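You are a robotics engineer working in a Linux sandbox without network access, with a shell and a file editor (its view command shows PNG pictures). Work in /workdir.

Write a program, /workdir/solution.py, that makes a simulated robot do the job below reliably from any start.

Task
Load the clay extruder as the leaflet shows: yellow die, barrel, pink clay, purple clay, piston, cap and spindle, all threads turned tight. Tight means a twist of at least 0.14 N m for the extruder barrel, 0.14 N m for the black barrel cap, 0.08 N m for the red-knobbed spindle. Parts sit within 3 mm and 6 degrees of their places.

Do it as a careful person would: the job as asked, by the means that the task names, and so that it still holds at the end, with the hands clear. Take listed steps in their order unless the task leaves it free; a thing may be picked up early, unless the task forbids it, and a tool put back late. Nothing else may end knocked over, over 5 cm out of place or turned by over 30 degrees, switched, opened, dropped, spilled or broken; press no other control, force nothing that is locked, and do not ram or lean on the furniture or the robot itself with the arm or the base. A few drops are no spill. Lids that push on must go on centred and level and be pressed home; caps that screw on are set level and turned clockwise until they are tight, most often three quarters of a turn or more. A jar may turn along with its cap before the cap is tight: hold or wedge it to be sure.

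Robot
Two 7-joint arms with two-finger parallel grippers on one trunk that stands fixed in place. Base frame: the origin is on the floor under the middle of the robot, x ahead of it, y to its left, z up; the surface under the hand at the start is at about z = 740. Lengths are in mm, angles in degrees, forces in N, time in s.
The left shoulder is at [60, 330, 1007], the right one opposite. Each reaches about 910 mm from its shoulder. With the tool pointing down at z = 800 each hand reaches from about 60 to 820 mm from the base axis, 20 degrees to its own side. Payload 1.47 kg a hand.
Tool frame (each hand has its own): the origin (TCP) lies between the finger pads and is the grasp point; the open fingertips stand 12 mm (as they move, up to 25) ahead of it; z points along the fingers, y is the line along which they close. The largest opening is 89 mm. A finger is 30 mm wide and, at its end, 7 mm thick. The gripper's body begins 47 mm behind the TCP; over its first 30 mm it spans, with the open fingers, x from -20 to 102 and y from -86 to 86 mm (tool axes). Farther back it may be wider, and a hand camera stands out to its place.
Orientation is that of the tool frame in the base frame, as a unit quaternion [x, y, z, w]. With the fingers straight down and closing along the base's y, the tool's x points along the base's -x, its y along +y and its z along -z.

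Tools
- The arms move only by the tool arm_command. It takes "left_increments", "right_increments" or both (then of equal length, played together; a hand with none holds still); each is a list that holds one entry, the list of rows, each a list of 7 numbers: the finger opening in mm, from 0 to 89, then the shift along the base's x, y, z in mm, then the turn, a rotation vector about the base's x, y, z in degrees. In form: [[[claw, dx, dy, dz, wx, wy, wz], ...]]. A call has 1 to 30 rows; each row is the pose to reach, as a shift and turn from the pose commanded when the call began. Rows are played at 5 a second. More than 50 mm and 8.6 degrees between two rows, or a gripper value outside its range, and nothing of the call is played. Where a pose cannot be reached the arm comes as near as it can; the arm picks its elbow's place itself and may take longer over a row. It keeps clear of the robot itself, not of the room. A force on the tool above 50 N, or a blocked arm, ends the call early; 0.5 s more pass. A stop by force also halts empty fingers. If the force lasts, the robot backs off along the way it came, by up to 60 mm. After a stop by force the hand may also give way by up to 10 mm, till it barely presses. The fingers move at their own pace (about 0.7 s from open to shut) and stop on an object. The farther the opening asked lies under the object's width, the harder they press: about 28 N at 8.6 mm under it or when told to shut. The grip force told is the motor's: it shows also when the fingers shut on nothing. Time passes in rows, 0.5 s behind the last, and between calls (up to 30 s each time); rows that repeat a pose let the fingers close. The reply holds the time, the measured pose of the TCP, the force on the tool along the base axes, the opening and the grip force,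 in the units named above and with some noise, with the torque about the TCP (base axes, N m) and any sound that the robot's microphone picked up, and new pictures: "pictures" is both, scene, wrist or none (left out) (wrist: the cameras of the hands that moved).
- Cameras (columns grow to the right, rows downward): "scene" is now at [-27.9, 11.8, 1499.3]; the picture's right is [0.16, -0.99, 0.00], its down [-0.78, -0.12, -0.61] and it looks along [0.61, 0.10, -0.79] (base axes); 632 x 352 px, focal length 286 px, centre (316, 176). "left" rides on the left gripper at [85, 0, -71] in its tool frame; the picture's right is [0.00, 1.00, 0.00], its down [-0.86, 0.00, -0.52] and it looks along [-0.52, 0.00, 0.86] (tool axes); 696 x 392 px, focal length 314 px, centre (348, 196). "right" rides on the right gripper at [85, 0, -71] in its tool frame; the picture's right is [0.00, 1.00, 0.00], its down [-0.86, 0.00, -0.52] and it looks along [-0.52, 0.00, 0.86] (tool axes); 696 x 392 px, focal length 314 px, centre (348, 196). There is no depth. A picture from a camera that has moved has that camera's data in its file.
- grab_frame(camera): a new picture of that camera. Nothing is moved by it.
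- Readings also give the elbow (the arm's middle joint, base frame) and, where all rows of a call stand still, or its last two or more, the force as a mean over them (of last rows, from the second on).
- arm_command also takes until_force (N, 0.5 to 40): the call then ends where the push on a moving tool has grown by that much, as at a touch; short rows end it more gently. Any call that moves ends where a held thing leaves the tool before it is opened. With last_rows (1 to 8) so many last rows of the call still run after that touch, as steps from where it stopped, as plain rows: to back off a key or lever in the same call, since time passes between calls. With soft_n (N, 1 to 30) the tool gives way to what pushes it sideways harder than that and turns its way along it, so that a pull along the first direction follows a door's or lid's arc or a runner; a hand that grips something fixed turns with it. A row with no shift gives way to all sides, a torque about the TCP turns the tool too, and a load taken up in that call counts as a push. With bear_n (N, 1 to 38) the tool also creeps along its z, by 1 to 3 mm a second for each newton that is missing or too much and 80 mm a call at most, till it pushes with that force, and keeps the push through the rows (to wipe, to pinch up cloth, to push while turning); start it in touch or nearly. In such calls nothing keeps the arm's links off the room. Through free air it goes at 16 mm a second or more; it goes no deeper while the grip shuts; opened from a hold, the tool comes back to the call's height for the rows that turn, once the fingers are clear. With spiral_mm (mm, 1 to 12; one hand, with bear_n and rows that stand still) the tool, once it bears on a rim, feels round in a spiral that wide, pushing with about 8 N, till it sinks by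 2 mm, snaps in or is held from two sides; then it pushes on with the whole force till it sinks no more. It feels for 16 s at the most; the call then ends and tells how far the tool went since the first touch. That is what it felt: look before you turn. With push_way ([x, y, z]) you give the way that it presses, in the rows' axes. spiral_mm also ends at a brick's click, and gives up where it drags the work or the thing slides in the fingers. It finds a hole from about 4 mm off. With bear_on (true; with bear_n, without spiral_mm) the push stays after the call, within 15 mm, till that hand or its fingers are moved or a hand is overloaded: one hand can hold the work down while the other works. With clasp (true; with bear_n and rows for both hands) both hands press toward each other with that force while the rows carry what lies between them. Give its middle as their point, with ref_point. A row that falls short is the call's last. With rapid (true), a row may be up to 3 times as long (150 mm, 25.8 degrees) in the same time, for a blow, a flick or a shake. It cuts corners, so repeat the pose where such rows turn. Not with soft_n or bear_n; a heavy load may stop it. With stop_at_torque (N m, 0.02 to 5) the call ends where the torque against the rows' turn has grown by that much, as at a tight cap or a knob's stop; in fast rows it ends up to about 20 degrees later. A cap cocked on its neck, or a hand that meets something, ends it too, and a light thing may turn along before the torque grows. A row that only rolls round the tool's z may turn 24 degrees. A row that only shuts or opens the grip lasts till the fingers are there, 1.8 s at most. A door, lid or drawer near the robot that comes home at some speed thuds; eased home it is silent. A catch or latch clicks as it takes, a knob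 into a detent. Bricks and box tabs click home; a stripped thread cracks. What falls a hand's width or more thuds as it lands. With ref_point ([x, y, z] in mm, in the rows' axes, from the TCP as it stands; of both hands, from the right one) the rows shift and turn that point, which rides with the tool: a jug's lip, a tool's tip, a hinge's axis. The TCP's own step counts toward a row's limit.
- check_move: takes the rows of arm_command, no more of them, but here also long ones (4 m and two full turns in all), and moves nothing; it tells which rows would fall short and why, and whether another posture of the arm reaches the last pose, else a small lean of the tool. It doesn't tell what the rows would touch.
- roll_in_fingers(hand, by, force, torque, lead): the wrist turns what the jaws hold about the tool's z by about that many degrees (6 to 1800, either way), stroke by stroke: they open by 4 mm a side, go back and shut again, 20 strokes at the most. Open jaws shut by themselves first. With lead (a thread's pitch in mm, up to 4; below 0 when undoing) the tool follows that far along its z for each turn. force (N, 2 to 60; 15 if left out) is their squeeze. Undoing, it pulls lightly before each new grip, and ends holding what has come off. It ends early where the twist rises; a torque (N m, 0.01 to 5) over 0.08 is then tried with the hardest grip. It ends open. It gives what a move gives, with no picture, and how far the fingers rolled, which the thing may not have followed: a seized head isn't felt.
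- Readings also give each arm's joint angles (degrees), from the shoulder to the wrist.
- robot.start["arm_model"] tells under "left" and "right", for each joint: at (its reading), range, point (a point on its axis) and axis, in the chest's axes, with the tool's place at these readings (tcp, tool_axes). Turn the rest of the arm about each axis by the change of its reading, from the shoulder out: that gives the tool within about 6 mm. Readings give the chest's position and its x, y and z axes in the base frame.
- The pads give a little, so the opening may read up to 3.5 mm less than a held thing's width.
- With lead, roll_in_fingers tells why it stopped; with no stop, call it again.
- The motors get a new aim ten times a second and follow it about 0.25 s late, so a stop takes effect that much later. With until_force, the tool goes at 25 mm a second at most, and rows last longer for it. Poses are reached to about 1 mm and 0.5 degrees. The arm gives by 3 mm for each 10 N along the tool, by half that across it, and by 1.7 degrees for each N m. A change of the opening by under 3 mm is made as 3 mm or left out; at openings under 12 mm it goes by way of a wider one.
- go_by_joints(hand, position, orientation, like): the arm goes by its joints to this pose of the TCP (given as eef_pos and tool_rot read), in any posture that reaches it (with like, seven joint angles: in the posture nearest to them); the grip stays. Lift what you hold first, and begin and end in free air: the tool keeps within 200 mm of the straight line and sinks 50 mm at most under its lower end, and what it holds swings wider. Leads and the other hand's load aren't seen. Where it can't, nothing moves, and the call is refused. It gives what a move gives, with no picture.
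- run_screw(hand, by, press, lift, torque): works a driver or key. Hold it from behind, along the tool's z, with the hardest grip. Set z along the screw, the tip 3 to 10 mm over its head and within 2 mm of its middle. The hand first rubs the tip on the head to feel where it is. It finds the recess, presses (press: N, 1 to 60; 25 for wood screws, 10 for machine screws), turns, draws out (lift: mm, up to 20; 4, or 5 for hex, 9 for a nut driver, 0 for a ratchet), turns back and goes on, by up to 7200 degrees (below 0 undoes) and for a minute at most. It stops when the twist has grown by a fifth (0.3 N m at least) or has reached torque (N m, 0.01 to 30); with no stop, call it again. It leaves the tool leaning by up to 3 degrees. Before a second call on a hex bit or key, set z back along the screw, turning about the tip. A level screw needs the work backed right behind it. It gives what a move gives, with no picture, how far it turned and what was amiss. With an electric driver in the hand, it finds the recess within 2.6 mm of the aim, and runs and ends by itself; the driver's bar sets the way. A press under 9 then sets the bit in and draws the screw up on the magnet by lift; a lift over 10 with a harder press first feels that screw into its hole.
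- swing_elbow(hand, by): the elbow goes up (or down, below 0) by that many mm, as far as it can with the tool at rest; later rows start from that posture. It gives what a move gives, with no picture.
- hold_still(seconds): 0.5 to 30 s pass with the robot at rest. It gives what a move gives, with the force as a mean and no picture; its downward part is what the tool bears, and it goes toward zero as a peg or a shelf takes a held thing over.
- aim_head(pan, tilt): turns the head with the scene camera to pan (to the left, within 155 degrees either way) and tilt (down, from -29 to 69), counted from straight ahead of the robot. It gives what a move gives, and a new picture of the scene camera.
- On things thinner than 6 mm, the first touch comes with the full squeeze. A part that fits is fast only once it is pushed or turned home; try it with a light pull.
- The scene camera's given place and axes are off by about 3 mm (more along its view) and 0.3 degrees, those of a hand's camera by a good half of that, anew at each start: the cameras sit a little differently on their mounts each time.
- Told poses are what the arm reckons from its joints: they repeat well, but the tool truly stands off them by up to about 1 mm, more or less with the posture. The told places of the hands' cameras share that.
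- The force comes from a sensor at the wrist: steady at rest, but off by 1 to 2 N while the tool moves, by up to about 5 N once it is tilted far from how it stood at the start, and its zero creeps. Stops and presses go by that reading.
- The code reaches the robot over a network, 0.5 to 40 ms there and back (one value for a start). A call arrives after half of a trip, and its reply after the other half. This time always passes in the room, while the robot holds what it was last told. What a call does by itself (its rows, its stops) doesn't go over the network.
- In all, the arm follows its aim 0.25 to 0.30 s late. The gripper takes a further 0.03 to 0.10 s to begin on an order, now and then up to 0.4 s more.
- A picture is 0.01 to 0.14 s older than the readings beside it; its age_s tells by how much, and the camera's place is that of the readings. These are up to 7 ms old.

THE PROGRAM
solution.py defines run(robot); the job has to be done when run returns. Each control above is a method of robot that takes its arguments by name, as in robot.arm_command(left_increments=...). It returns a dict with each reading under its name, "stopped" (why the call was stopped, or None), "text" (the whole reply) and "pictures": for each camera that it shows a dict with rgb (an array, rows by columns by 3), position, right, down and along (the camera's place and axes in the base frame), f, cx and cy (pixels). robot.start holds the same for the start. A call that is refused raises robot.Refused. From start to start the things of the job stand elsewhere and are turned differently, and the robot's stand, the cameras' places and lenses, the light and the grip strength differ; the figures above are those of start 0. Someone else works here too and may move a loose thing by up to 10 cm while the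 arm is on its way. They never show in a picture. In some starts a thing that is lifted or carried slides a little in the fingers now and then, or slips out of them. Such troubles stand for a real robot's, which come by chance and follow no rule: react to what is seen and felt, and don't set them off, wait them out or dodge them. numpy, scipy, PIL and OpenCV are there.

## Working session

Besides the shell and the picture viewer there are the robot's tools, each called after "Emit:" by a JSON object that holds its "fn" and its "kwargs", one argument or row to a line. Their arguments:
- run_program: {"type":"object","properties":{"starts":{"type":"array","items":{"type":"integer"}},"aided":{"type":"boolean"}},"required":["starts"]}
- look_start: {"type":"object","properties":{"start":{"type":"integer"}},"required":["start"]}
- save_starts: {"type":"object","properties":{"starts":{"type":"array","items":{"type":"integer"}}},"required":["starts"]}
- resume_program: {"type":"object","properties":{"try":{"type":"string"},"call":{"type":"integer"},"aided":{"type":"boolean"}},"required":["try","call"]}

Start 0 reads:
time: 0.0
left_eef_pos: [391.9, 246.7, 1068.5]
left_tool_rot: [-0.002, 1.0, 0.0, 0.0]
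left_wrist_force: [0.0, 0.0, 0.0]
left_torque: [0.0, 0.0, 0.0]
left_gripper_width: 88.7
left_grip_force: 0.0
left_joint angles: [35.1, -27.9, -16.2, 125.5, -7.6, 81.6, -158.1]
left_elbow: [-8.1, 395.2, 1290.0]
right_eef_pos: [434.3, -158.9, 1020.2]
right_tool_rot: [0.0, 1.0, -0.001, -0.001]
right_wrist_force: [0.0, 0.0, 0.0]
right_torque: [0.0, 0.0, 0.0]
right_gripper_width: 88.7
right_grip_force: 0.0
right_joint angles: [83.0, -21.6, -50.7, 121.0, -17.2, 73.9, -140.6]
right_elbow: [90.9, -411.1, 1292.0]
chest position: [0.0, 0.0, 1006.9]
chest axes: [[1.0, 0.0004, 0.0], [-0.0004, 1.0, 0.0], [0.0, 0.0, 1.0]]
head pan, tilt: [9.1, 52.1]
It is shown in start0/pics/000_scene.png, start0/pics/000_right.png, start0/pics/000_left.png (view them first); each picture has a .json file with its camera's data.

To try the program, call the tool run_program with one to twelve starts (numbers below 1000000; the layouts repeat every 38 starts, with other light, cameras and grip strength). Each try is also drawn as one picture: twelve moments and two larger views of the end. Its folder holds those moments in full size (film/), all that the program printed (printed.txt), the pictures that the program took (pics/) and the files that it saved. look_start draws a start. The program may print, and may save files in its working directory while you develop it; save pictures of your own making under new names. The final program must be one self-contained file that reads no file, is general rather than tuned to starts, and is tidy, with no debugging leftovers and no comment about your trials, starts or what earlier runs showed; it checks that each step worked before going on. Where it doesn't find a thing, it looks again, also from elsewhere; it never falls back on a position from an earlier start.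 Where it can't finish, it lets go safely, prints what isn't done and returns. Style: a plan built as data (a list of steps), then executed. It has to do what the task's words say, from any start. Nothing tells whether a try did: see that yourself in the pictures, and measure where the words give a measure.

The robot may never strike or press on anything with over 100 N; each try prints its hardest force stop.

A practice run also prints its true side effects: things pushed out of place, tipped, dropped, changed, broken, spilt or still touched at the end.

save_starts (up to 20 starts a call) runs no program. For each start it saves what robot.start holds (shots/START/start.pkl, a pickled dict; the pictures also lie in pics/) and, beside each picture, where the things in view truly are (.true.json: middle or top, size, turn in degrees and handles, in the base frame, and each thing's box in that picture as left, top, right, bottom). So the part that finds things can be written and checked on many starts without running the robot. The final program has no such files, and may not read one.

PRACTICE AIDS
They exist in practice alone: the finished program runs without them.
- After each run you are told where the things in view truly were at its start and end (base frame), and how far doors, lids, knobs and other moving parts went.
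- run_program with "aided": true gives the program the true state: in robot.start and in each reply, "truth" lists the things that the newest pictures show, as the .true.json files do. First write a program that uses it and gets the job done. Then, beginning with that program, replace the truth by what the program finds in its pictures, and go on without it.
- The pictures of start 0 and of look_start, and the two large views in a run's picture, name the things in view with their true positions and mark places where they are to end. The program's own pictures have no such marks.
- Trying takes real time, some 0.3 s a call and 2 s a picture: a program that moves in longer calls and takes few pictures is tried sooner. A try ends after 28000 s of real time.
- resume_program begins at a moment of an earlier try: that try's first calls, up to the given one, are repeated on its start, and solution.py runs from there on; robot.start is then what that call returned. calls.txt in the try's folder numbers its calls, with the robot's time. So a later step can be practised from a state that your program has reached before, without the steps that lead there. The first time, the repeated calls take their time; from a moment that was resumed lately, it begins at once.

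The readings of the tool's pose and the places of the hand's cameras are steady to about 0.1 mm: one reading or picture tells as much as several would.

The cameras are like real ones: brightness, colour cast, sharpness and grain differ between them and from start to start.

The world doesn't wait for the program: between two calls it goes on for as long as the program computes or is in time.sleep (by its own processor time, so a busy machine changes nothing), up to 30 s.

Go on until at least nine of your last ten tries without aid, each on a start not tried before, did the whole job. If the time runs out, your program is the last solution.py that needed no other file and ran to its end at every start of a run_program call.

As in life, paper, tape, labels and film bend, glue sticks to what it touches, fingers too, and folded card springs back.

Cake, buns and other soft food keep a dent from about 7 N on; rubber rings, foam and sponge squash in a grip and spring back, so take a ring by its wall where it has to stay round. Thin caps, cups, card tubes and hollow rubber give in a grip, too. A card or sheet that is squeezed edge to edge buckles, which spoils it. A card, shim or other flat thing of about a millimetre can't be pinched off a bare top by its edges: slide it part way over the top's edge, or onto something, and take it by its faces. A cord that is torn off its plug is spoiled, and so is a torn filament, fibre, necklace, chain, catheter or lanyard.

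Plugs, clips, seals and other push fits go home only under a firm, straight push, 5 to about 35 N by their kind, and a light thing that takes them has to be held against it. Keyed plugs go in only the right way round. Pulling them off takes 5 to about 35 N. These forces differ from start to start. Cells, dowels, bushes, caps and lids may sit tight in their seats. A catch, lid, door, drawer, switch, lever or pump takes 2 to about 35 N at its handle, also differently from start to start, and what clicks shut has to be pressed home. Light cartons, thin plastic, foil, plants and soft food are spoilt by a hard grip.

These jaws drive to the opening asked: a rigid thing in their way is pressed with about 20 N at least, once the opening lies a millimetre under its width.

```bash
cd /workdir; ls -laR . | head -50; for f in start0/pics/*.json; do echo $f; cat $f; echo; done
```

```text
.:
total 16
drwxr-xr-x  4 agent agent 4096 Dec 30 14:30 .
drwxr-xr-x 22 root  root  4096 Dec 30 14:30 ..
drwxr-xr-x  2 agent agent 4096 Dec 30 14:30 pics
drwxr-xr-x  3 agent agent 4096 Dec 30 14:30 start0

./pics:
total 8
drwxr-xr-x 2 agent agent 4096 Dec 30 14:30 .
drwxr-xr-x 4 agent agent 4096 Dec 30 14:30 ..

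./start0:
total 12
drwxr-xr-x 3 agent agent 4096 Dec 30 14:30 .
drwxr-xr-x 4 agent agent 4096 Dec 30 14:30 ..
drwxr-xr-x 2 agent agent 4096 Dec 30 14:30 pics

./start0/pics:
total 1024
drwxr-xr-x 2 agent agent   4096 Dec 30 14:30 .
drwxr-xr-x 3 agent agent   4096 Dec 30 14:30 ..
-rw-r--r-- 1 agent agent    192 Jan  1  1970 000_left.json
-rw-r--r-- 1 agent agent 357252 Jan  1  1970 000_left.png
-rw-r--r-- 1 agent agent    193 Jan  1  1970 000_right.json
-rw-r--r-- 1 agent agent 335869 Jan  1  1970 000_right.png
-rw-r--r-- 1 agent agent    193 Jan  1  1970 000_scene.json
-rw-r--r-- 1 agent agent 331568 Jan  1  1970 000_scene.png
start0/pics/000_left.json
{"position": [306.8, 246.9, 1139.4], "right": [-0.0034, 1.0, 0.0005], "down": [0.8562, 0.0026, 0.5165], "along": [0.5165, 0.0022, -0.8562], "f": 314.2, "cx": 348.0, "cy": 196.0, "age_s": 0.02}
start0/pics/000_right.json
{"position": [349.3, -159.0, 1091.5], "right": [-0.001, 1.0, 0.0001], "down": [0.8568, 0.0007, 0.5155], "along": [0.5155, 0.0006, -0.8568], "f": 314.2, "cx": 348.0, "cy": 196.0, "age_s": 0.021}
start0/pics/000_scene.json
{"position": [-27.9, 11.8, 1499.3], "right": [0.158, -0.9874, 0.0], "down": [-0.7788, -0.1246, -0.6147], "along": [0.607, 0.0971, -0.7888], "f": 286.5, "cx": 316.0, "cy": 176.0, "age_s": 0.027}
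```

View /workdir/start0/pics/000_scene.png

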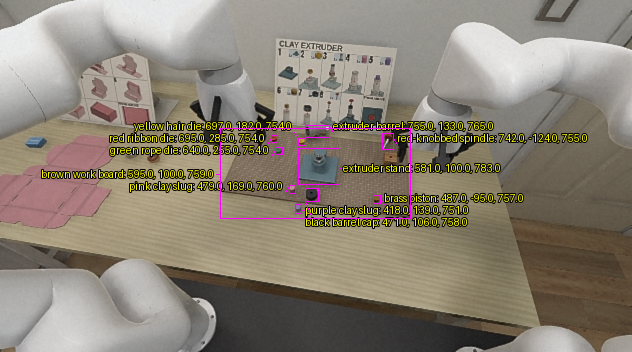

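View /workdir/start0/pics/000_right.png

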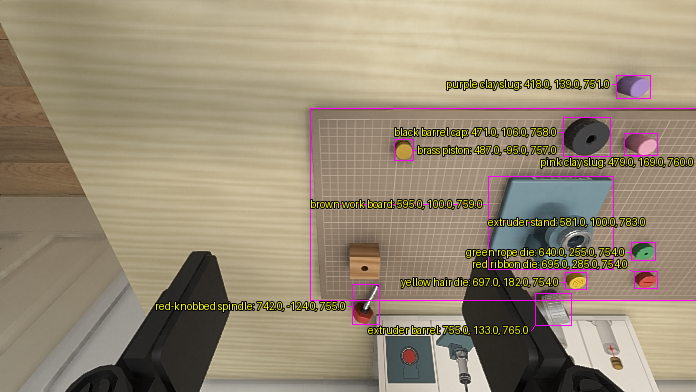

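View /workdir/start0/pics/000_left.png

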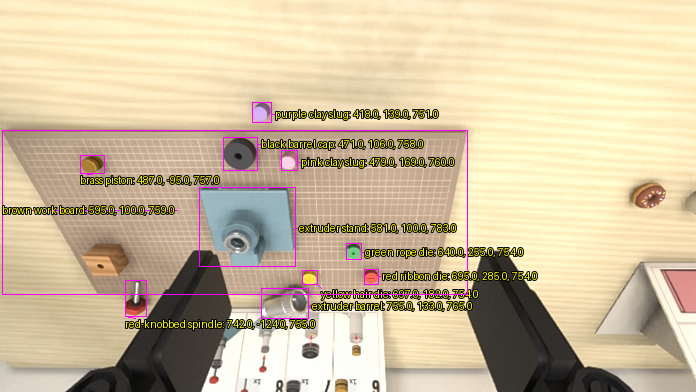

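Emit:
{"fn": "save_starts", "kwargs": {
  "starts": [0,1,2,3,4,5,6,7,8,9,10,11,12,13,14,15,16,17,18,19]
}}

```text
shots/0: start.pkl, pics/000_scene.true.json, pics/000_right.true.json, pics/000_left.true.json
shots/1: start.pkl, pics/000_scene.true.json, pics/000_right.true.json, pics/000_left.true.json
shots/2: start.pkl, pics/000_scene.true.json, pics/000_right.true.json, pics/000_left.true.json
shots/3: start.pkl, pics/000_scene.true.json, pics/000_right.true.json, pics/000_left.true.json
shots/4: start.pkl, pics/000_scene.true.json, pics/000_right.true.json, pics/000_left.true.json
shots/5: start.pkl, pics/000_scene.true.json, pics/000_right.true.json, pics/000_left.true.json
shots/6: start.pkl, pics/000_scene.true.json, pics/000_right.true.json, pics/000_left.true.json
shots/7: start.pkl, pics/000_scene.true.json, pics/000_right.true.json, pics/000_left.true.json
shots/8: start.pkl, pics/000_scene.true.json, pics/000_right.true.json, pics/000_left.true.json
shots/9: start.pkl, pics/000_scene.true.json, pics/000_right.true.json, pics/000_left.true.json
shots/10: start.pkl, pics/000_scene.true.json, pics/000_right.true.json, pics/000_left.true.json
shots/11: start.pkl, pics/000_scene.true.json, pics/000_right.true.json, pics/000_left.true.json
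shots/12: start.pkl, pics/000_scene.true.json, pics/000_right.true.json, pics/000_left.true.json
shots/13: start.pkl, pics/000_scene.true.json, pics/000_right.true.json, pics/000_left.true.json
shots/14: start.pkl, pics/000_scene.true.json, pics/000_right.true.json, pics/000_left.true.json
shots/15: start.pkl, pics/000_scene.true.json, pics/000_right.true.json, pics/000_left.true.json
shots/16: start.pkl, pics/000_scene.true.json, pics/000_right.true.json, pics/000_left.true.json
shots/17: start.pkl, pics/000_scene.true.json, pics/000_right.true.json, pics/000_left.true.json
shots/18: start.pkl, pics/000_scene.true.json, pics/000_right.true.json, pics/000_left.true.json
shots/19: start.pkl, pics/000_scene.true.json, pics/000_right.true.json, pics/000_left.true.json
```

```bash
cd /workdir; ls -R shots | head -40; nproc; free -g; python3 -c "import numpy, scipy, cv2, PIL, sys; print(sys.version, numpy.__version__, scipy.__version__, cv2.__version__, PIL.__version__)"; pip list 2>/dev/null
```

```text
shots:
0
1
10
11
12
13
14
15
16
17
18
19
2
3
4
5
6
7
8
9

shots/0:
pics
start.pkl

shots/0/pics:
000_left.json
000_left.png
000_left.true.json
000_right.json
000_right.png
000_right.true.json
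000_scene.json
000_scene.png
000_scene.true.json

shots/1:
pics
start.pkl
2
               total        used        free      shared  buff/cache   available
Mem:               3           0           3           0           0           3
Swap:              0           0           0
3.13.15 (main, Aug  5 2026, 12:25:43) [GCC 15.3.0] 2.3.5 1.16.1 4.12.0 12.3.0
```

Emit:
{"fn": "save_starts", "kwargs": {
  "starts": [20,21,22,23,24,25,26,27,28,29,30,31,32,33,34,35,36,37,38,39]
}}

```text
shots/20: start.pkl, pics/000_scene.true.json, pics/000_right.true.json, pics/000_left.true.json
shots/21: start.pkl, pics/000_scene.true.json, pics/000_right.true.json, pics/000_left.true.json
shots/22: start.pkl, pics/000_scene.true.json, pics/000_right.true.json, pics/000_left.true.json
shots/23: start.pkl, pics/000_scene.true.json, pics/000_right.true.json, pics/000_left.true.json
shots/24: start.pkl, pics/000_scene.true.json, pics/000_right.true.json, pics/000_left.true.json
shots/25: start.pkl, pics/000_scene.true.json, pics/000_right.true.json, pics/000_left.true.json
shots/26: start.pkl, pics/000_scene.true.json, pics/000_right.true.json, pics/000_left.true.json
shots/27: start.pkl, pics/000_scene.true.json, pics/000_right.true.json, pics/000_left.true.json
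shots/28: start.pkl, pics/000_scene.true.json, pics/000_right.true.json, pics/000_left.true.json
shots/29: start.pkl, pics/000_scene.true.json, pics/000_right.true.json, pics/000_left.true.json
shots/30: start.pkl, pics/000_scene.true.json, pics/000_right.true.json, pics/000_left.true.json
shots/31: start.pkl, pics/000_scene.true.json, pics/000_right.true.json, pics/000_left.true.json
shots/32: start.pkl, pics/000_scene.true.json, pics/000_right.true.json, pics/000_left.true.json
shots/33: start.pkl, pics/000_scene.true.json, pics/000_right.true.json, pics/000_left.true.json
shots/34: start.pkl, pics/000_scene.true.json, pics/000_right.true.json, pics/000_left.true.json
shots/35: start.pkl, pics/000_scene.true.json, pics/000_right.true.json, pics/000_left.true.json
shots/36: start.pkl, pics/000_scene.true.json, pics/000_right.true.json, pics/000_left.true.json
shots/37: start.pkl, pics/000_scene.true.json, pics/000_right.true.json, pics/000_left.true.json
shots/38: start.pkl, pics/000_scene.true.json, pics/000_right.true.json, pics/000_left.true.json
shots/39: start.pkl, pics/000_scene.true.json, pics/000_right.true.json, pics/000_left.true.json
```

```bash
cd /workdir; cat shots/0/pics/000_scene.true.json; echo; python3 -c "
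import pickle
s=pickle.load(open('shots/0/start.pkl','rb'))
for k,v in s.items():
    if k=='pictures':
        for c,p in v.items(): print(c,{kk:(vv if kk!='rgb' else vv.shape) for kk,vv in p.items()})
    else: print(k,v)
"
```

```text
{"time_s": 0.0, "things": [{"name": "yellow hair die", "centre": [697.0, 182.0, 754.0], "size": [24.0, 24.0, 11.0], "yaw": 118.0, "tilt": 0, "foot_top_z": [749.0, 760.0], "box": [298, 138, 305, 145]}, {"name": "pink clay slug", "centre": [479.0, 169.0, 760.0], "size": [19.0, 19.0, 22.0], "yaw": -135.0, "tilt": 0, "foot_top_z": [749.0, 771.0], "box": [289, 185, 295, 193]}, {"name": "purple clay slug", "centre": [418.0, 139.0, 751.0], "size": [19.0, 19.0, 22.0], "yaw": -155.0, "tilt": 0, "foot_top_z": [740.0, 762.0], "box": [295, 204, 301, 213]}, {"name": "brass piston", "centre": [487.0, -95.0, 757.0], "size": [20.0, 20.0, 16.0], "yaw": 167.0, "tilt": 0, "foot_top_z": [749.0, 765.0], "box": [373, 195, 380, 203]}, {"name": "extruder barrel", "centre": [755.0, 133.0, 765.0], "size": [42.0, 42.0, 84.0], "yaw": 45.0, "tilt": 105, "foot_top_z": [726.0, 803.0], "box": [305, 125, 329, 137]}, {"name": "black barrel cap", "centre": [471.0, 106.0, 758.0], "size": [38.0, 38.0, 19.0], "yaw": 99.0, "tilt": 0, "foot_top_z": [749.0, 768.0], "box": [305, 188, 318, 201]}, {"name": "red-knobbed spindle", "centre": [742.0, -124.0, 755.0], "size": [34.0, 34.0, 68.0], "yaw": 160.0, "tilt": 86, "foot_top_z": [736.0, 775.0], "box": [382, 133, 393, 149]}, {"name": "extruder stand", "centre": [581.0, 100.0, 783.0], "size": [124.0, 112.0, 68.0], "yaw": -90.0, "tilt": 0, "foot_top_z": [749.0, 817.0], "box": [298, 148, 339, 184]}, {"name": "green rope die", "centre": [640.0, 255.0, 754.0], "size": [24.0, 24.0, 11.0], "yaw": -90.0, "tilt": 0, "foot_top_z": [749.0, 760.0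], "box": [275, 147, 282, 154]}, {"name": "brown work board", "centre": [595.0, 100.0, 759.0], "size": [600.0, 300.0, 39.0], "yaw": -90.0, "tilt": 0, "foot_top_z": [740.0, 779.0], "box": [220, 128, 410, 218]}, {"name": "red ribbon die", "centre": [695.0, 285.0, 754.0], "size": [24.0, 24.0, 11.0], "yaw": -90.0, "tilt": 0, "foot_top_z": [749.0, 760.0], "box": [271, 135, 277, 142]}]}
stopped None
text time: 0.0
left_eef_pos: [391.9, 246.7, 1068.5]
left_tool_rot: [-0.002, 1.0, 0.0, 0.0]
left_wrist_force: [0.0, 0.0, 0.0]
left_torque: [0.0, 0.0, 0.0]
left_gripper_width: 88.7
left_grip_force: 0.0
left_joint angles: [35.1, -27.9, -16.2, 125.5, -7.6, 81.6, -158.1]
left_elbow: [-8.1, 395.2, 1290.0]
right_eef_pos: [434.3, -158.9, 1020.2]
right_tool_rot: [0.0, 1.0, -0.001, -0.001]
right_wrist_force: [0.0, 0.0, 0.0]
right_torque: [0.0, 0.0, 0.0]
right_gripper_width: 88.7
right_grip_force: 0.0
right_joint angles: [83.0, -21.6, -50.7, 121.0, -17.2, 73.9, -140.6]
right_elbow: [90.9, -411.1, 1292.0]
chest position: [0.0, 0.0, 1006.9]
chest axes: [[1.0, 0.0004, 0.0], [-0.0004, 1.0, 0.0], [0.0, 0.0, 1.0]]
head pan, tilt: [9.1, 52.1]
time 0.0
left_eef_pos [391.9, 246.7, 1068.5]
left_tool_rot [-0.002, 1.0, 0.0, 0.0]
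left_wrist_force [0.0, 0.0, 0.0]
left_torque [0.0, 0.0, 0.0]
left_gripper_width 88.7
left_grip_force 0.0
left_joint angles [35.1, -27.9, -16.2, 125.5, -7.6, 81.6, -158.1]
left_elbow [-8.1, 395.2, 1290.0]
right_eef_pos [434.3, -158.9, 1020.2]
right_tool_rot [0.0, 1.0, -0.001, -0.001]
right_wrist_force [0.0, 0.0, 0.0]
right_torque [0.0, 0.0, 0.0]
right_gripper_width 88.7
right_grip_force 0.0
right_joint angles [83.0, -21.6, -50.7, 121.0, -17.2, 73.9, -140.6]
right_elbow [90.9, -411.1, 1292.0]
chest position [0.0, 0.0, 1006.9]
chest axes [[1.0, 0.0004, 0.0], [-0.0004, 1.0, 0.0], [0.0, 0.0, 1.0]]
head pan, tilt [9.1, 52.1]
scene {'position': array([ -27.9,   11.8, 1499.3]), 'right': array([ 0.158 , -0.9874,  0.    ]), 'down': array([-0.7788, -0.1246, -0.6147]), 'along': array([ 0.607 ,  0.0971, -0.7888]), 'f': 286.5, 'cx': 316.0, 'cy': 176.0, 'age_s': 0.027, 'rgb': (352, 632, 3)}
right {'position': array([ 349.3, -159. , 1091.5]), 'right': array([-1.e-03,  1.e+00,  1.e-04]), 'down': array([8.568e-01, 7.000e-04, 5.155e-01]), 'along': array([ 5.155e-01,  6.000e-04, -8.568e-01]), 'f': 314.2, 'cx': 348.0, 'cy': 196.0, 'age_s': 0.021, 'rgb': (392, 696, 3)}
left {'position': array([ 306.8,  246.9, 1139.4]), 'right': array([-3.4e-03,  1.0e+00,  5.0e-04]), 'down': array([0.8562, 0.0026, 0.5165]), 'along': array([ 0.5165,  0.0022, -0.8562]), 'f': 314.2, 'cx': 348.0, 'cy': 196.0, 'age_s': 0.02, 'rgb': (392, 696, 3)}
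arm_model {'left': {'at': [35.1, -27.92, -16.22, 125.47, -7.57, 81.55, -158.07], 'range': [[-175.0, 175.0], [-116.0, 118.0], [-175.0, 175.0], [-3.0, 181.0], [-175.0, 175.0], [-95.0, 178.0], [-175.0, 175.0]], 'point': [[60.0, 330.0, 0.0], [60.0, 330.0, 0.0], [-52.2, 408.9, 258.9], [-7.4, 395.3, 282.5], [321.5, 274.8, 308.3], [321.5, 274.8, 308.3], [392.0, 246.5, 211.3]], 'axis': [[0.0, 0.0, -1.0], [0.5751, 0.8181, 0.0], [0.3831, -0.2693, -0.8836], [0.3502, 0.9275, -0.1308], [-0.9184, 0.3674, 0.1465], [0.3714, 0.9285, -0.0005], [-0.0002, 0.0006, 1.0]], 'slides': [False, False, False, False, False, False, False], 'tcp': [392.1, 246.4, 61.5], 'tool_axes': [[-1.0, -0.0023, -0.0002], [-0.0023, 1.0, -0.0006], [0.0002, -0.0006, -1.0]]}, 'right': {'at': [83.01, -21.56, -50.67, 121.0, -17.22, 73.87, -140.64], 'range': [[-175.0, 175.0], [-116.0, 118.0], [-175.0, 175.0], [-3.0, 181.0], [-175.0, 175.0], [-95.0, 178.0], [-175.0, 175.0]], 'point': [[60.0, -330.0, 0.0], [60.0, -330.0, 0.0], [46.9, -436.9, 272.5], [91.0, -411.1, 284.7], [375.9, -207.3, 260.1], [375.9, -207.3, 260.1], [434.5, -159.2, 163.0]], 'axis': [[0.0, 0.0, 1.0], [-0.9926, 0.1216, 0.0], [-0.0447, -0.3648, 0.93], [-0.5415, 0.7912, 0.2843], [0.7426, 0.6087, -0.2793], [-0.6339, 0.7734, 0.0], [-0.0012, -0.0009, -1.0]], 'slides': [False, False, False, False, False, False, False], 'tcp': [434.4, -159.3, 13.2], 'tool_axes': [[-1.0, 0.0003, 0.0012], [0.0003, 1.0, -0.0009], [-0.0012, -0.0009, -1.0]]}}
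```

```bash
cd /workdir; cat > tab.py <<'E'
import json,pickle,glob
names=['extruder stand','brown work board','yellow hair die','extruder barrel','pink clay slug','purple clay slug','brass piston','black barrel cap','red-knobbed spindle']
allnames=set()
for i in range(40):
    T={}
    for c in ['scene','left','right']:
        for t in json.load(open(f'shots/{i}/pics/000_{c}.true.json'))['things']:
            T[t['name']]=t; allnames.add(t['name'])
    s=pickle.load(open(f'shots/{i}/start.pkl','rb'))
    print('==',i,s['left_eef_pos'],s['right_eef_pos'],s['chest position'],s['head pan, tilt'])
    for n,t in T.items():
        print('   ',n.ljust(22),t['centre'],t['size'],t['yaw'],t['tilt'],t['foot_top_z'])
print(allnames)
E
python3 tab.py > tab.txt; head -150 tab.txt; tail -1 tab.txt
```

```text
== 0 [391.9, 246.7, 1068.5] [434.3, -158.9, 1020.2] [0.0, 0.0, 1006.9] [9.1, 52.1]
    yellow hair die        [697.0, 182.0, 754.0] [24.0, 24.0, 11.0] 118.0 0 [749.0, 760.0]
    pink clay slug         [479.0, 169.0, 760.0] [19.0, 19.0, 22.0] -135.0 0 [749.0, 771.0]
    purple clay slug       [418.0, 139.0, 751.0] [19.0, 19.0, 22.0] -155.0 0 [740.0, 762.0]
    brass piston           [487.0, -95.0, 757.0] [20.0, 20.0, 16.0] 167.0 0 [749.0, 765.0]
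    extruder barrel        [755.0, 133.0, 765.0] [42.0, 42.0, 84.0] 45.0 105 [726.0, 803.0]
    black barrel cap       [471.0, 106.0, 758.0] [38.0, 38.0, 19.0] 99.0 0 [749.0, 768.0]
    red-knobbed spindle    [742.0, -124.0, 755.0] [34.0, 34.0, 68.0] 160.0 86 [736.0, 775.0]
    extruder stand         [581.0, 100.0, 783.0] [124.0, 112.0, 68.0] -90.0 0 [749.0, 817.0]
    green rope die         [640.0, 255.0, 754.0] [24.0, 24.0, 11.0] -90.0 0 [749.0, 760.0]
    brown work board       [595.0, 100.0, 759.0] [600.0, 300.0, 39.0] -90.0 0 [740.0, 779.0]
    red ribbon die         [695.0, 285.0, 754.0] [24.0, 24.0, 11.0] -90.0 0 [749.0, 760.0]
== 1 [462.5, 251.6, 1003.1] [376.3, -107.2, 1093.9] [-0.1, 0.0, 1006.8] [4.0, 50.6]
    yellow hair die        [736.0, 251.0, 754.0] [24.0, 24.0, 11.0] 10.0 0 [749.0, 760.0]
    pink clay slug         [528.0, 335.0, 760.0] [19.0, 19.0, 22.0] 30.0 0 [749.0, 771.0]
    purple clay slug       [457.0, 79.0, 760.0] [19.0, 19.0, 22.0] 6.0 0 [749.0, 771.0]
    brass piston           [460.0, 130.0, 757.0] [20.0, 20.0, 16.0] -75.0 0 [749.0, 765.0]
    extruder barrel        [700.0, 157.0, 768.0] [42.0, 42.0, 84.0] -57.0 96 [739.0, 796.0]
    black barrel cap       [504.0, 387.0, 758.0] [38.0, 38.0, 19.0] 4.0 0 [749.0, 768.0]
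    red-knobbed spindle    [708.0, -154.0, 760.0] [34.0, 34.0, 68.0] 15.0 77 [733.0, 787.0]
    green rope die         [640.0, 255.0, 754.0] [24.0, 24.0, 11.0] -90.0 0 [749.0, 760.0]
    extruder stand         [581.0, 100.0, 783.0] [124.0, 112.0, 68.0] -90.0 0 [749.0, 817.0]
    brown work board       [595.0, 100.0, 759.0] [600.0, 300.0, 39.0] -90.0 0 [740.0, 779.0]
    red ribbon die         [695.0, 285.0, 754.0] [24.0, 24.0, 11.0] -90.0 0 [749.0, 760.0]
== 2 [408.2, 217.4, 1063.2] [424.5, -183.8, 1056.5] [0.1, 0.0, 1006.9] [1.4, 49.6]
    yellow hair die        [689.0, 210.0, 754.0] [24.0, 24.0, 11.0] -117.0 0 [749.0, 760.0]
    pink clay slug         [588.0, 389.0, 760.0] [19.0, 19.0, 22.0] 57.0 0 [749.0, 771.0]
    purple clay slug       [471.0, 7.0, 751.0] [19.0, 19.0, 22.0] 68.0 0 [740.0, 762.0]
    brass piston           [592.0, -66.0, 757.0] [20.0, 20.0, 16.0] -130.0 0 [749.0, 765.0]
    extruder barrel        [775.0, -5.0, 768.0] [42.0, 42.0, 84.0] 100.0 96 [742.0, 793.0]
    black barrel cap       [518.0, 329.0, 758.0] [38.0, 38.0, 19.0] 131.0 0 [749.0, 768.0]
    red-knobbed spindle    [659.0, -200.0, 755.0] [34.0, 34.0, 68.0] 77.0 86 [736.0, 775.0]
    extruder stand         [631.0, 100.0, 783.0] [124.0, 112.0, 68.0] -90.0 0 [749.0, 817.0]
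    brown work board       [645.0, 100.0, 759.0] [600.0, 300.0, 39.0] -90.0 0 [740.0, 779.0]
    green rope die         [690.0, 255.0, 754.0] [24.0, 24.0, 11.0] -90.0 0 [749.0, 760.0]
== 3 [471.5, 250.7, 999.6] [372.2, -122.3, 1077.6] [0.1, -0.1, 1006.9] [4.6, 50.0]
    yellow hair die        [658.0, 209.0, 754.0] [24.0, 24.0, 11.0] -21.0 0 [749.0, 760.0]
    pink clay slug         [466.0, 19.0, 760.0] [19.0, 19.0, 22.0] -4.0 0 [749.0, 771.0]
    purple clay slug       [459.0, 120.0, 760.0] [19.0, 19.0, 22.0] -61.0 0 [749.0, 771.0]
    brass piston           [449.0, -79.0, 757.0] [20.0, 20.0, 16.0] 128.0 0 [749.0, 765.0]
    extruder barrel        [697.0, 9.0, 768.0] [42.0, 42.0, 84.0] 11.0 96 [739.0, 796.0]
    black barrel cap       [534.0, 383.0, 758.0] [38.0, 38.0, 19.0] 124.0 0 [749.0, 768.0]
    red-knobbed spindle    [712.0, -170.0, 760.0] [34.0, 34.0, 68.0] -87.0 76 [736.0, 785.0]
    green rope die         [640.0, 255.0, 754.0] [24.0, 24.0, 11.0] -90.0 0 [749.0, 760.0]
    extruder stand         [581.0, 100.0, 783.0] [124.0, 112.0, 68.0] -90.0 0 [749.0, 817.0]
    brown work board       [595.0, 100.0, 759.0] [600.0, 300.0, 39.0] -90.0 0 [740.0, 779.0]
    red ribbon die         [695.0, 285.0, 754.0] [24.0, 24.0, 11.0] -90.0 0 [749.0, 760.0]
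== 4 [423.9, 185.7, 1031.2] [420.5, -194.1, 1025.5] [-0.1, -0.1, 1006.9] [-1.3, 51.7]
    yellow hair die        [593.0, 227.0, 754.0] [24.0, 24.0, 11.0] 39.0 0 [749.0, 760.0]
    pink clay slug         [473.0, 94.0, 760.0] [19.0, 19.0, 22.0] 75.0 0 [749.0, 771.0]
    purple clay slug       [530.0, -154.0, 760.0] [19.0, 19.0, 22.0] 60.0 0 [749.0, 771.0]
    brass piston           [423.0, 207.0, 750.0] [20.0, 20.0, 16.0] 88.0 90 [738.0, 761.0]
    extruder barrel        [722.0, 151.0, 768.0] [42.0, 42.0, 84.0] 58.0 96 [740.0, 796.0]
    black barrel cap       [462.0, 152.0, 758.0] [38.0, 38.0, 19.0] -117.0 0 [749.0, 768.0]
    red-knobbed spindle    [640.0, -209.0, 756.0] [34.0, 34.0, 68.0] -59.0 67 [725.0, 787.0]
    extruder stand         [581.0, 100.0, 783.0] [124.0, 112.0, 68.0] -90.0 0 [749.0, 817.0]
    brown work board       [595.0, 100.0, 759.0] [600.0, 300.0, 39.0] -90.0 0 [740.0, 779.0]
    green rope die         [640.0, 255.0, 754.0] [24.0, 24.0, 11.0] -90.0 0 [749.0, 760.0]
    red ribbon die         [695.0, 285.0, 754.0] [24.0, 24.0, 11.0] -90.0 0 [749.0, 760.0]
== 5 [389.6, 40.9, 1053.2] [436.4, -316.0, 1061.7] [-0.0, -0.2, 1007.2] [-7.4, 49.5]
    yellow hair die        [751.0, 111.0, 751.0] [24.0, 24.0, 11.0] 44.0 40 [736.0, 766.0]
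    pink clay slug         [479.0, -189.0, 760.0] [19.0, 19.0, 22.0] 126.0 0 [749.0, 771.0]
    purple clay slug       [450.0, -132.0, 760.0] [19.0, 19.0, 22.0] 29.0 0 [749.0, 771.0]
    brass piston           [458.0, -42.0, 757.0] [20.0, 20.0, 16.0] 4.0 0 [749.0, 765.0]
    extruder barrel        [727.0, -279.0, 768.0] [42.0, 42.0, 84.0] -37.0 96 [739.0, 796.0]
    black barrel cap       [469.0, 10.0, 758.0] [38.0, 38.0, 19.0] 21.0 0 [749.0, 768.0]
    red-knobbed spindle    [580.0, -294.0, 760.0] [34.0, 34.0, 68.0] 62.0 77 [733.0, 787.0]
    extruder stand         [581.0, -50.0, 783.0] [124.0, 112.0, 68.0] -90.0 0 [749.0, 817.0]
    brown work board       [595.0, -50.0, 759.0] [600.0, 300.0, 39.0] -90.0 0 [740.0, 779.0]
    green rope die         [640.0, 105.0, 754.0] [24.0, 24.0, 11.0] -90.0 0 [749.0, 760.0]
    red ribbon die         [695.0, 135.0, 754.0] [24.0, 24.0, 11.0] -90.0 0 [749.0, 760.0]
== 6 [370.5, 128.0, 1094.6] [339.5, -617.0, 1086.9] [0.0, -0.0, 1006.8] [-0.8, 51.6]
    yellow hair die        [726.0, 112.0, 754.0] [24.0, 24.0, 11.0] -174.0 0 [749.0, 760.0]
    pink clay slug         [499.0, -78.0, 760.0] [19.0, 19.0, 22.0] -83.0 0 [749.0, 771.0]
    purple clay slug       [488.0, 93.0, 760.0] [19.0, 19.0, 22.0] -124.0 0 [749.0, 771.0]
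    brass piston           [429.0, -112.0, 750.0] [20.0, 20.0, 16.0] -90.0 90 [736.0, 764.0]
    extruder barrel        [720.0, -147.0, 768.0] [42.0, 42.0, 84.0] 93.0 96 [742.0, 794.0]
    black barrel cap       [446.0, 144.0, 758.0] [38.0, 38.0, 19.0] -57.0 0 [749.0, 768.0]
    red-knobbed spindle    [653.0, -294.0, 751.0] [34.0, 34.0, 68.0] 10.0 76 [720.0, 783.0]
    extruder stand         [581.0, 50.0, 783.0] [124.0, 112.0, 68.0] -90.0 0 [749.0, 817.0]
    brown work board       [595.0, 50.0, 759.0] [600.0, 300.0, 39.0] -90.0 0 [740.0, 779.0]
    green rope die         [640.0, 205.0, 754.0] [24.0, 24.0, 11.0] -90.0 0 [749.0, 760.0]
== 7 [441.7, 137.5, 1014.0] [387.0, -253.7, 1097.6] [0.0, 0.1, 1006.9] [-10.3, 51.0]
    yellow hair die        [720.0, 30.0, 754.0] [24.0, 24.0, 11.0] -8.0 0 [749.0, 760.0]
    pink clay slug         [501.0, -188.0, 760.0] [19.0, 19.0, 22.0] -116.0 0 [749.0, 771.0]
    purple clay slug       [503.0, -95.0, 760.0] [19.0, 19.0, 22.0] -94.0 0 [749.0, 771.0]
    brass piston           [455.0, -209.0, 757.0] [20.0, 20.0, 16.0] 60.0 0 [749.0, 765.0]
    extruder barrel        [694.0, -137.0, 768.0] [42.0, 42.0, 84.0] 2.0 96 [743.0, 793.0]
    black barrel cap       [429.0, -136.0, 754.0] [38.0, 38.0, 19.0] -178.0 16 [740.0, 769.0]
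    red-knobbed spindle    [604.0, -344.0, 760.0] [34.0, 34.0, 68.0] -72.0 77 [733.0, 787.0]
    green rope die         [640.0, 55.0, 754.0] [24.0, 24.0, 11.0] -90.0 0 [749.0, 760.0]
    red ribbon die         [695.0, 85.0, 754.0] [24.0, 24.0, 11.0] -90.0 0 [749.0, 760.0]
    extruder stand         [581.0, -100.0, 783.0] [124.0, 112.0, 68.0] -90.0 0 [749.0, 817.0]
    brown work board       [595.0, -100.0, 759.0] [600.0, 300.0, 39.0] -90.0 0 [740.0, 779.0]
    clay doughnut          [540.0, 480.0, 749.0] [40.0, 39.0, 18.0] 90.0 0 [740.0, 758.0]
== 8 [427.6, 177.1, 1069.3] [419.9, -195.3, 1064.2] [-0.0, -0.1, 1006.9] [-5.2, 50.7]
    yellow hair die        [734.0, 175.0, 754.0] [24.0, 24.0, 11.0] -18.0 0 [749.0, 760.0]
    pink clay slug         [471.0, 18.0, 760.0] [19.0, 19.0, 22.0] 150.0 0 [749.0, 771.0]
    purple clay slug       [480.0, -107.0, 760.0] [19.0, 19.0, 22.0] 88.0 0 [749.0, 771.0]
    brass piston           [494.0, -191.0, 757.0] [20.0, 20.0, 16.0] -38.0 0 [749.0, 765.0]
    extruder barrel        [686.0, -92.0, 768.0] [42.0, 42.0, 84.0] 60.0 96 [742.0, 794.0]
    black barrel cap       [466.0, 140.0, 758.0] [38.0, 38.0, 19.0] 154.0 0 [749.0, 768.0]
    red-knobbed spindle    [577.0, -244.0, 757.0] [34.0, 34.0, 68.0] -67.0 69 [726.0, 787.0]
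    extruder stand         [581.0, 50.0, 783.0] [124.0, 112.0, 68.0] -90.0 0 [749.0, 817.0]
    green rope die         [640.0, 205.0, 754.0] [24.0, 24.0, 11.0] -90.0 0 [749.0, 760.0]
    brown work board       [595.0, 50.0, 759.0] [600.0, 300.0, 39.0] -90.0 0 [740.0, 779.0]
    red ribbon die         [695.0, 235.0, 754.0] [24.0, 24.0, 11.0] -90.0 0 [749.0, 760.0]
== 9 [444.3, 129.0, 1059.8] [411.5, -211.8, 1057.5] [0.0, -0.0, 1006.8] [-9.0, 50.4]
    yellow hair die        [750.0, 131.0, 752.0] [24.0, 24.0, 11.0] -87.0 41 [739.0, 764.0]
    pink clay slug         [462.0, 35.0, 760.0] [19.0, 19.0, 22.0] 83.0 0 [749.0, 771.0]
    purple clay slug       [420.0, -129.0, 751.0] [19.0, 19.0, 22.0] 51.0 0 [740.0, 762.0]
    brass piston           [424.0, -174.0, 748.0] [20.0, 20.0, 16.0] 165.0 0 [740.0, 756.0]
    extruder barrel        [711.0, -94.0, 768.0] [42.0, 42.0, 84.0] -92.0 96 [739.0, 796.0]
    black barrel cap       [454.0, 88.0, 758.0] [38.0, 38.0, 19.0] 40.0 0 [749.0, 768.0]
    red-knobbed spindle    [609.0, -379.0, 751.0] [34.0, 34.0, 68.0] -49.0 77 [724.0, 778.0]
    green rope die         [640.0, 105.0, 754.0] [24.0, 24.0, 11.0] -90.0 0 [749.0, 760.0]
    extruder stand         [581.0, -50.0, 783.0] [124.0, 112.0, 68.0] -90.0 0 [749.0, 817.0]
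    brown work board       [595.0, -50.0, 759.0] [600.0, 300.0, 39.0] -90.0 0 [740.0, 779.0]
    red ribbon die         [695.0, 135.0, 754.0] [24.0, 24.0, 11.0] -90.0 0 [749.0, 760.0]
== 10 [437.7, 150.1, 1014.6] [403.3, -226.0, 1098.7] [-0.0, -0.0, 1007.1] [-6.7, 55.0]
    yellow hair die        [744.0, 144.0, 754.0] [24.0, 24.0, 11.0] -158.0 0 [749.0, 760.0]
    pink clay slug         [463.0, -150.0, 760.0] [19.0, 19.0, 22.0] -137.0 0 [749.0, 771.0]
    purple clay slug       [456.0, 41.0, 760.0] [19.0, 19.0, 22.0] -38.0 0 [749.0, 771.0]
    brass piston           [502.0, 161.0, 757.0] [20.0, 20.0, 16.0] -143.0 0 [749.0, 765.0]
    extruder barrel        [616.0, -140.0, 768.0] [42.0, 42.0, 84.0] 36.0 96 [741.0, 795.0]
    black barrel cap       [430.0, 201.0, 754.0] [38.0, 38.0, 19.0] 82.0 17 [739.0, 770.0]
    red-knobbed spindle    [610.0, -206.0, 760.0] [34.0, 34.0, 68.0] -60.0 77 [733.0, 787.0]
    extruder stand         [581.0, 50.0, 783.0] [124.0, 112.0, 68.0] -90.0 0 [749.0, 817.0]
    brown work board       [595.0, 50.0, 759.0] [600.0, 300.0, 39.0] -90.0 0 [740.0, 779.0]
    green rope die         [640.0, 205.0, 754.0] [24.0, 24.0, 11.0] -90.0 0 [749.0, 760.0]
    red ribbon die         [695.0, 235.0, 754.0] [24.0, 24.0, 11.0] -90.0 0 [749.0, 760.0]
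== 11 [449.7, 109.0, 1054.3] [409.8, -342.1, 1022.1] [-0.0, -0.0, 1007.0] [-14.1, 50.8]
    yellow hair die        [743.0, 69.0, 754.0] [24.0, 24.0, 11.0] -85.0 0 [749.0, 760.0]
    pink clay slug         [452.0, -88.0, 760.0] [19.0, 19.0, 22.0] 29.0 0 [749.0, 771.0]
    purple clay slug       [450.0, -179.0, 760.0] [19.0, 19.0, 22.0] -154.0 0 [749.0, 771.0]
    brass piston           [491.0, -58.0, 757.0] [20.0, 20.0, 16.0] -94.0 0 [749.0, 765.0]
    extruder barrel        [699.0, -257.0, 768.0] [42.0, 42.0, 84.0] 142.0 96 [742.0, 793.0]
    black barrel cap       [472.0, 20.0, 758.0] [38.0, 38.0, 19.0] 6.0 0 [749.0, 768.0]
    red-knobbed spindle    [612.0, -331.0, 760.0] [34.0, 34.0, 68.0] 171.0 76 [736.0, 785.0]
    green rope die         [640.0, 105.0, 754.0] [24.0, 24.0, 11.0] -90.0 0 [749.0, 760.0]
    extruder stand         [581.0, -50.0, 783.0] [124.0, 112.0, 68.0] -90.0 0 [749.0, 817.0]
    brown work board       [595.0, -50.0, 759.0] [600.0, 300.0, 39.0] -90.0 0 [740.0, 779.0]
    red ribbon die         [695.0, 135.0, 754.0] [24.0, 24.0, 11.0] -90.0 0 [749.0, 760.0]
== 12 [402.1, 537.9, 1053.4] [478.3, -338.6, 1003.3] [-0.0, -0.0, 1007.1] [-14.9, 52.5]
    yellow hair die        [642.0, 116.0, 754.0] [24.0, 24.0, 11.0] -61.0 0 [749.0, 760.0]
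    pink clay slug         [515.0, -195.0, 760.0] [19.0, 19.0, 22.0] -60.0 0 [749.0, 771.0]
    purple clay slug       [503.0, -78.0, 760.0] [19.0, 19.0, 22.0] 119.0 0 [749.0, 771.0]
    brass piston           [604.0, 14.0, 757.0] [20.0, 20.0, 16.0] 104.0 0 [749.0, 765.0]
    extruder barrel        [732.0, -196.0, 768.0] [42.0, 42.0, 84.0] -86.0 96 [741.0, 795.0]
    black barrel cap       [502.0, 145.0, 758.0] [38.0, 38.0, 19.0] -163.0 0 [749.0, 768.0]
{'black barrel cap', 'charm tin', 'green rope die', 'clay doughnut', 'red-knobbed spindle', 'red ribbon die', 'extruder barrel', 'yellow hair die', 'pink clay slug', 'brass piston', 'purple clay slug', 'extruder stand', 'brown work board'}
```

```bash
cd /workdir; mkdir -p v; python3 -c "
from PIL import Image
im=Image.open('shots/0/pics/000_scene.png').crop((200,20,440,230)).resize((1200,1050),Image.LANCZOS); im.save('v/a.png')
ims=[Image.open(f'shots/{i}/pics/000_scene.png') for i in range(1,13)]
M=Image.new('RGB',(632*3,352*4))
for k,i in enumerate(ims): M.paste(i,((k%3)*632,(k//3)*352))
M.save('v/b.png')
"
```

```text
(no output)
```

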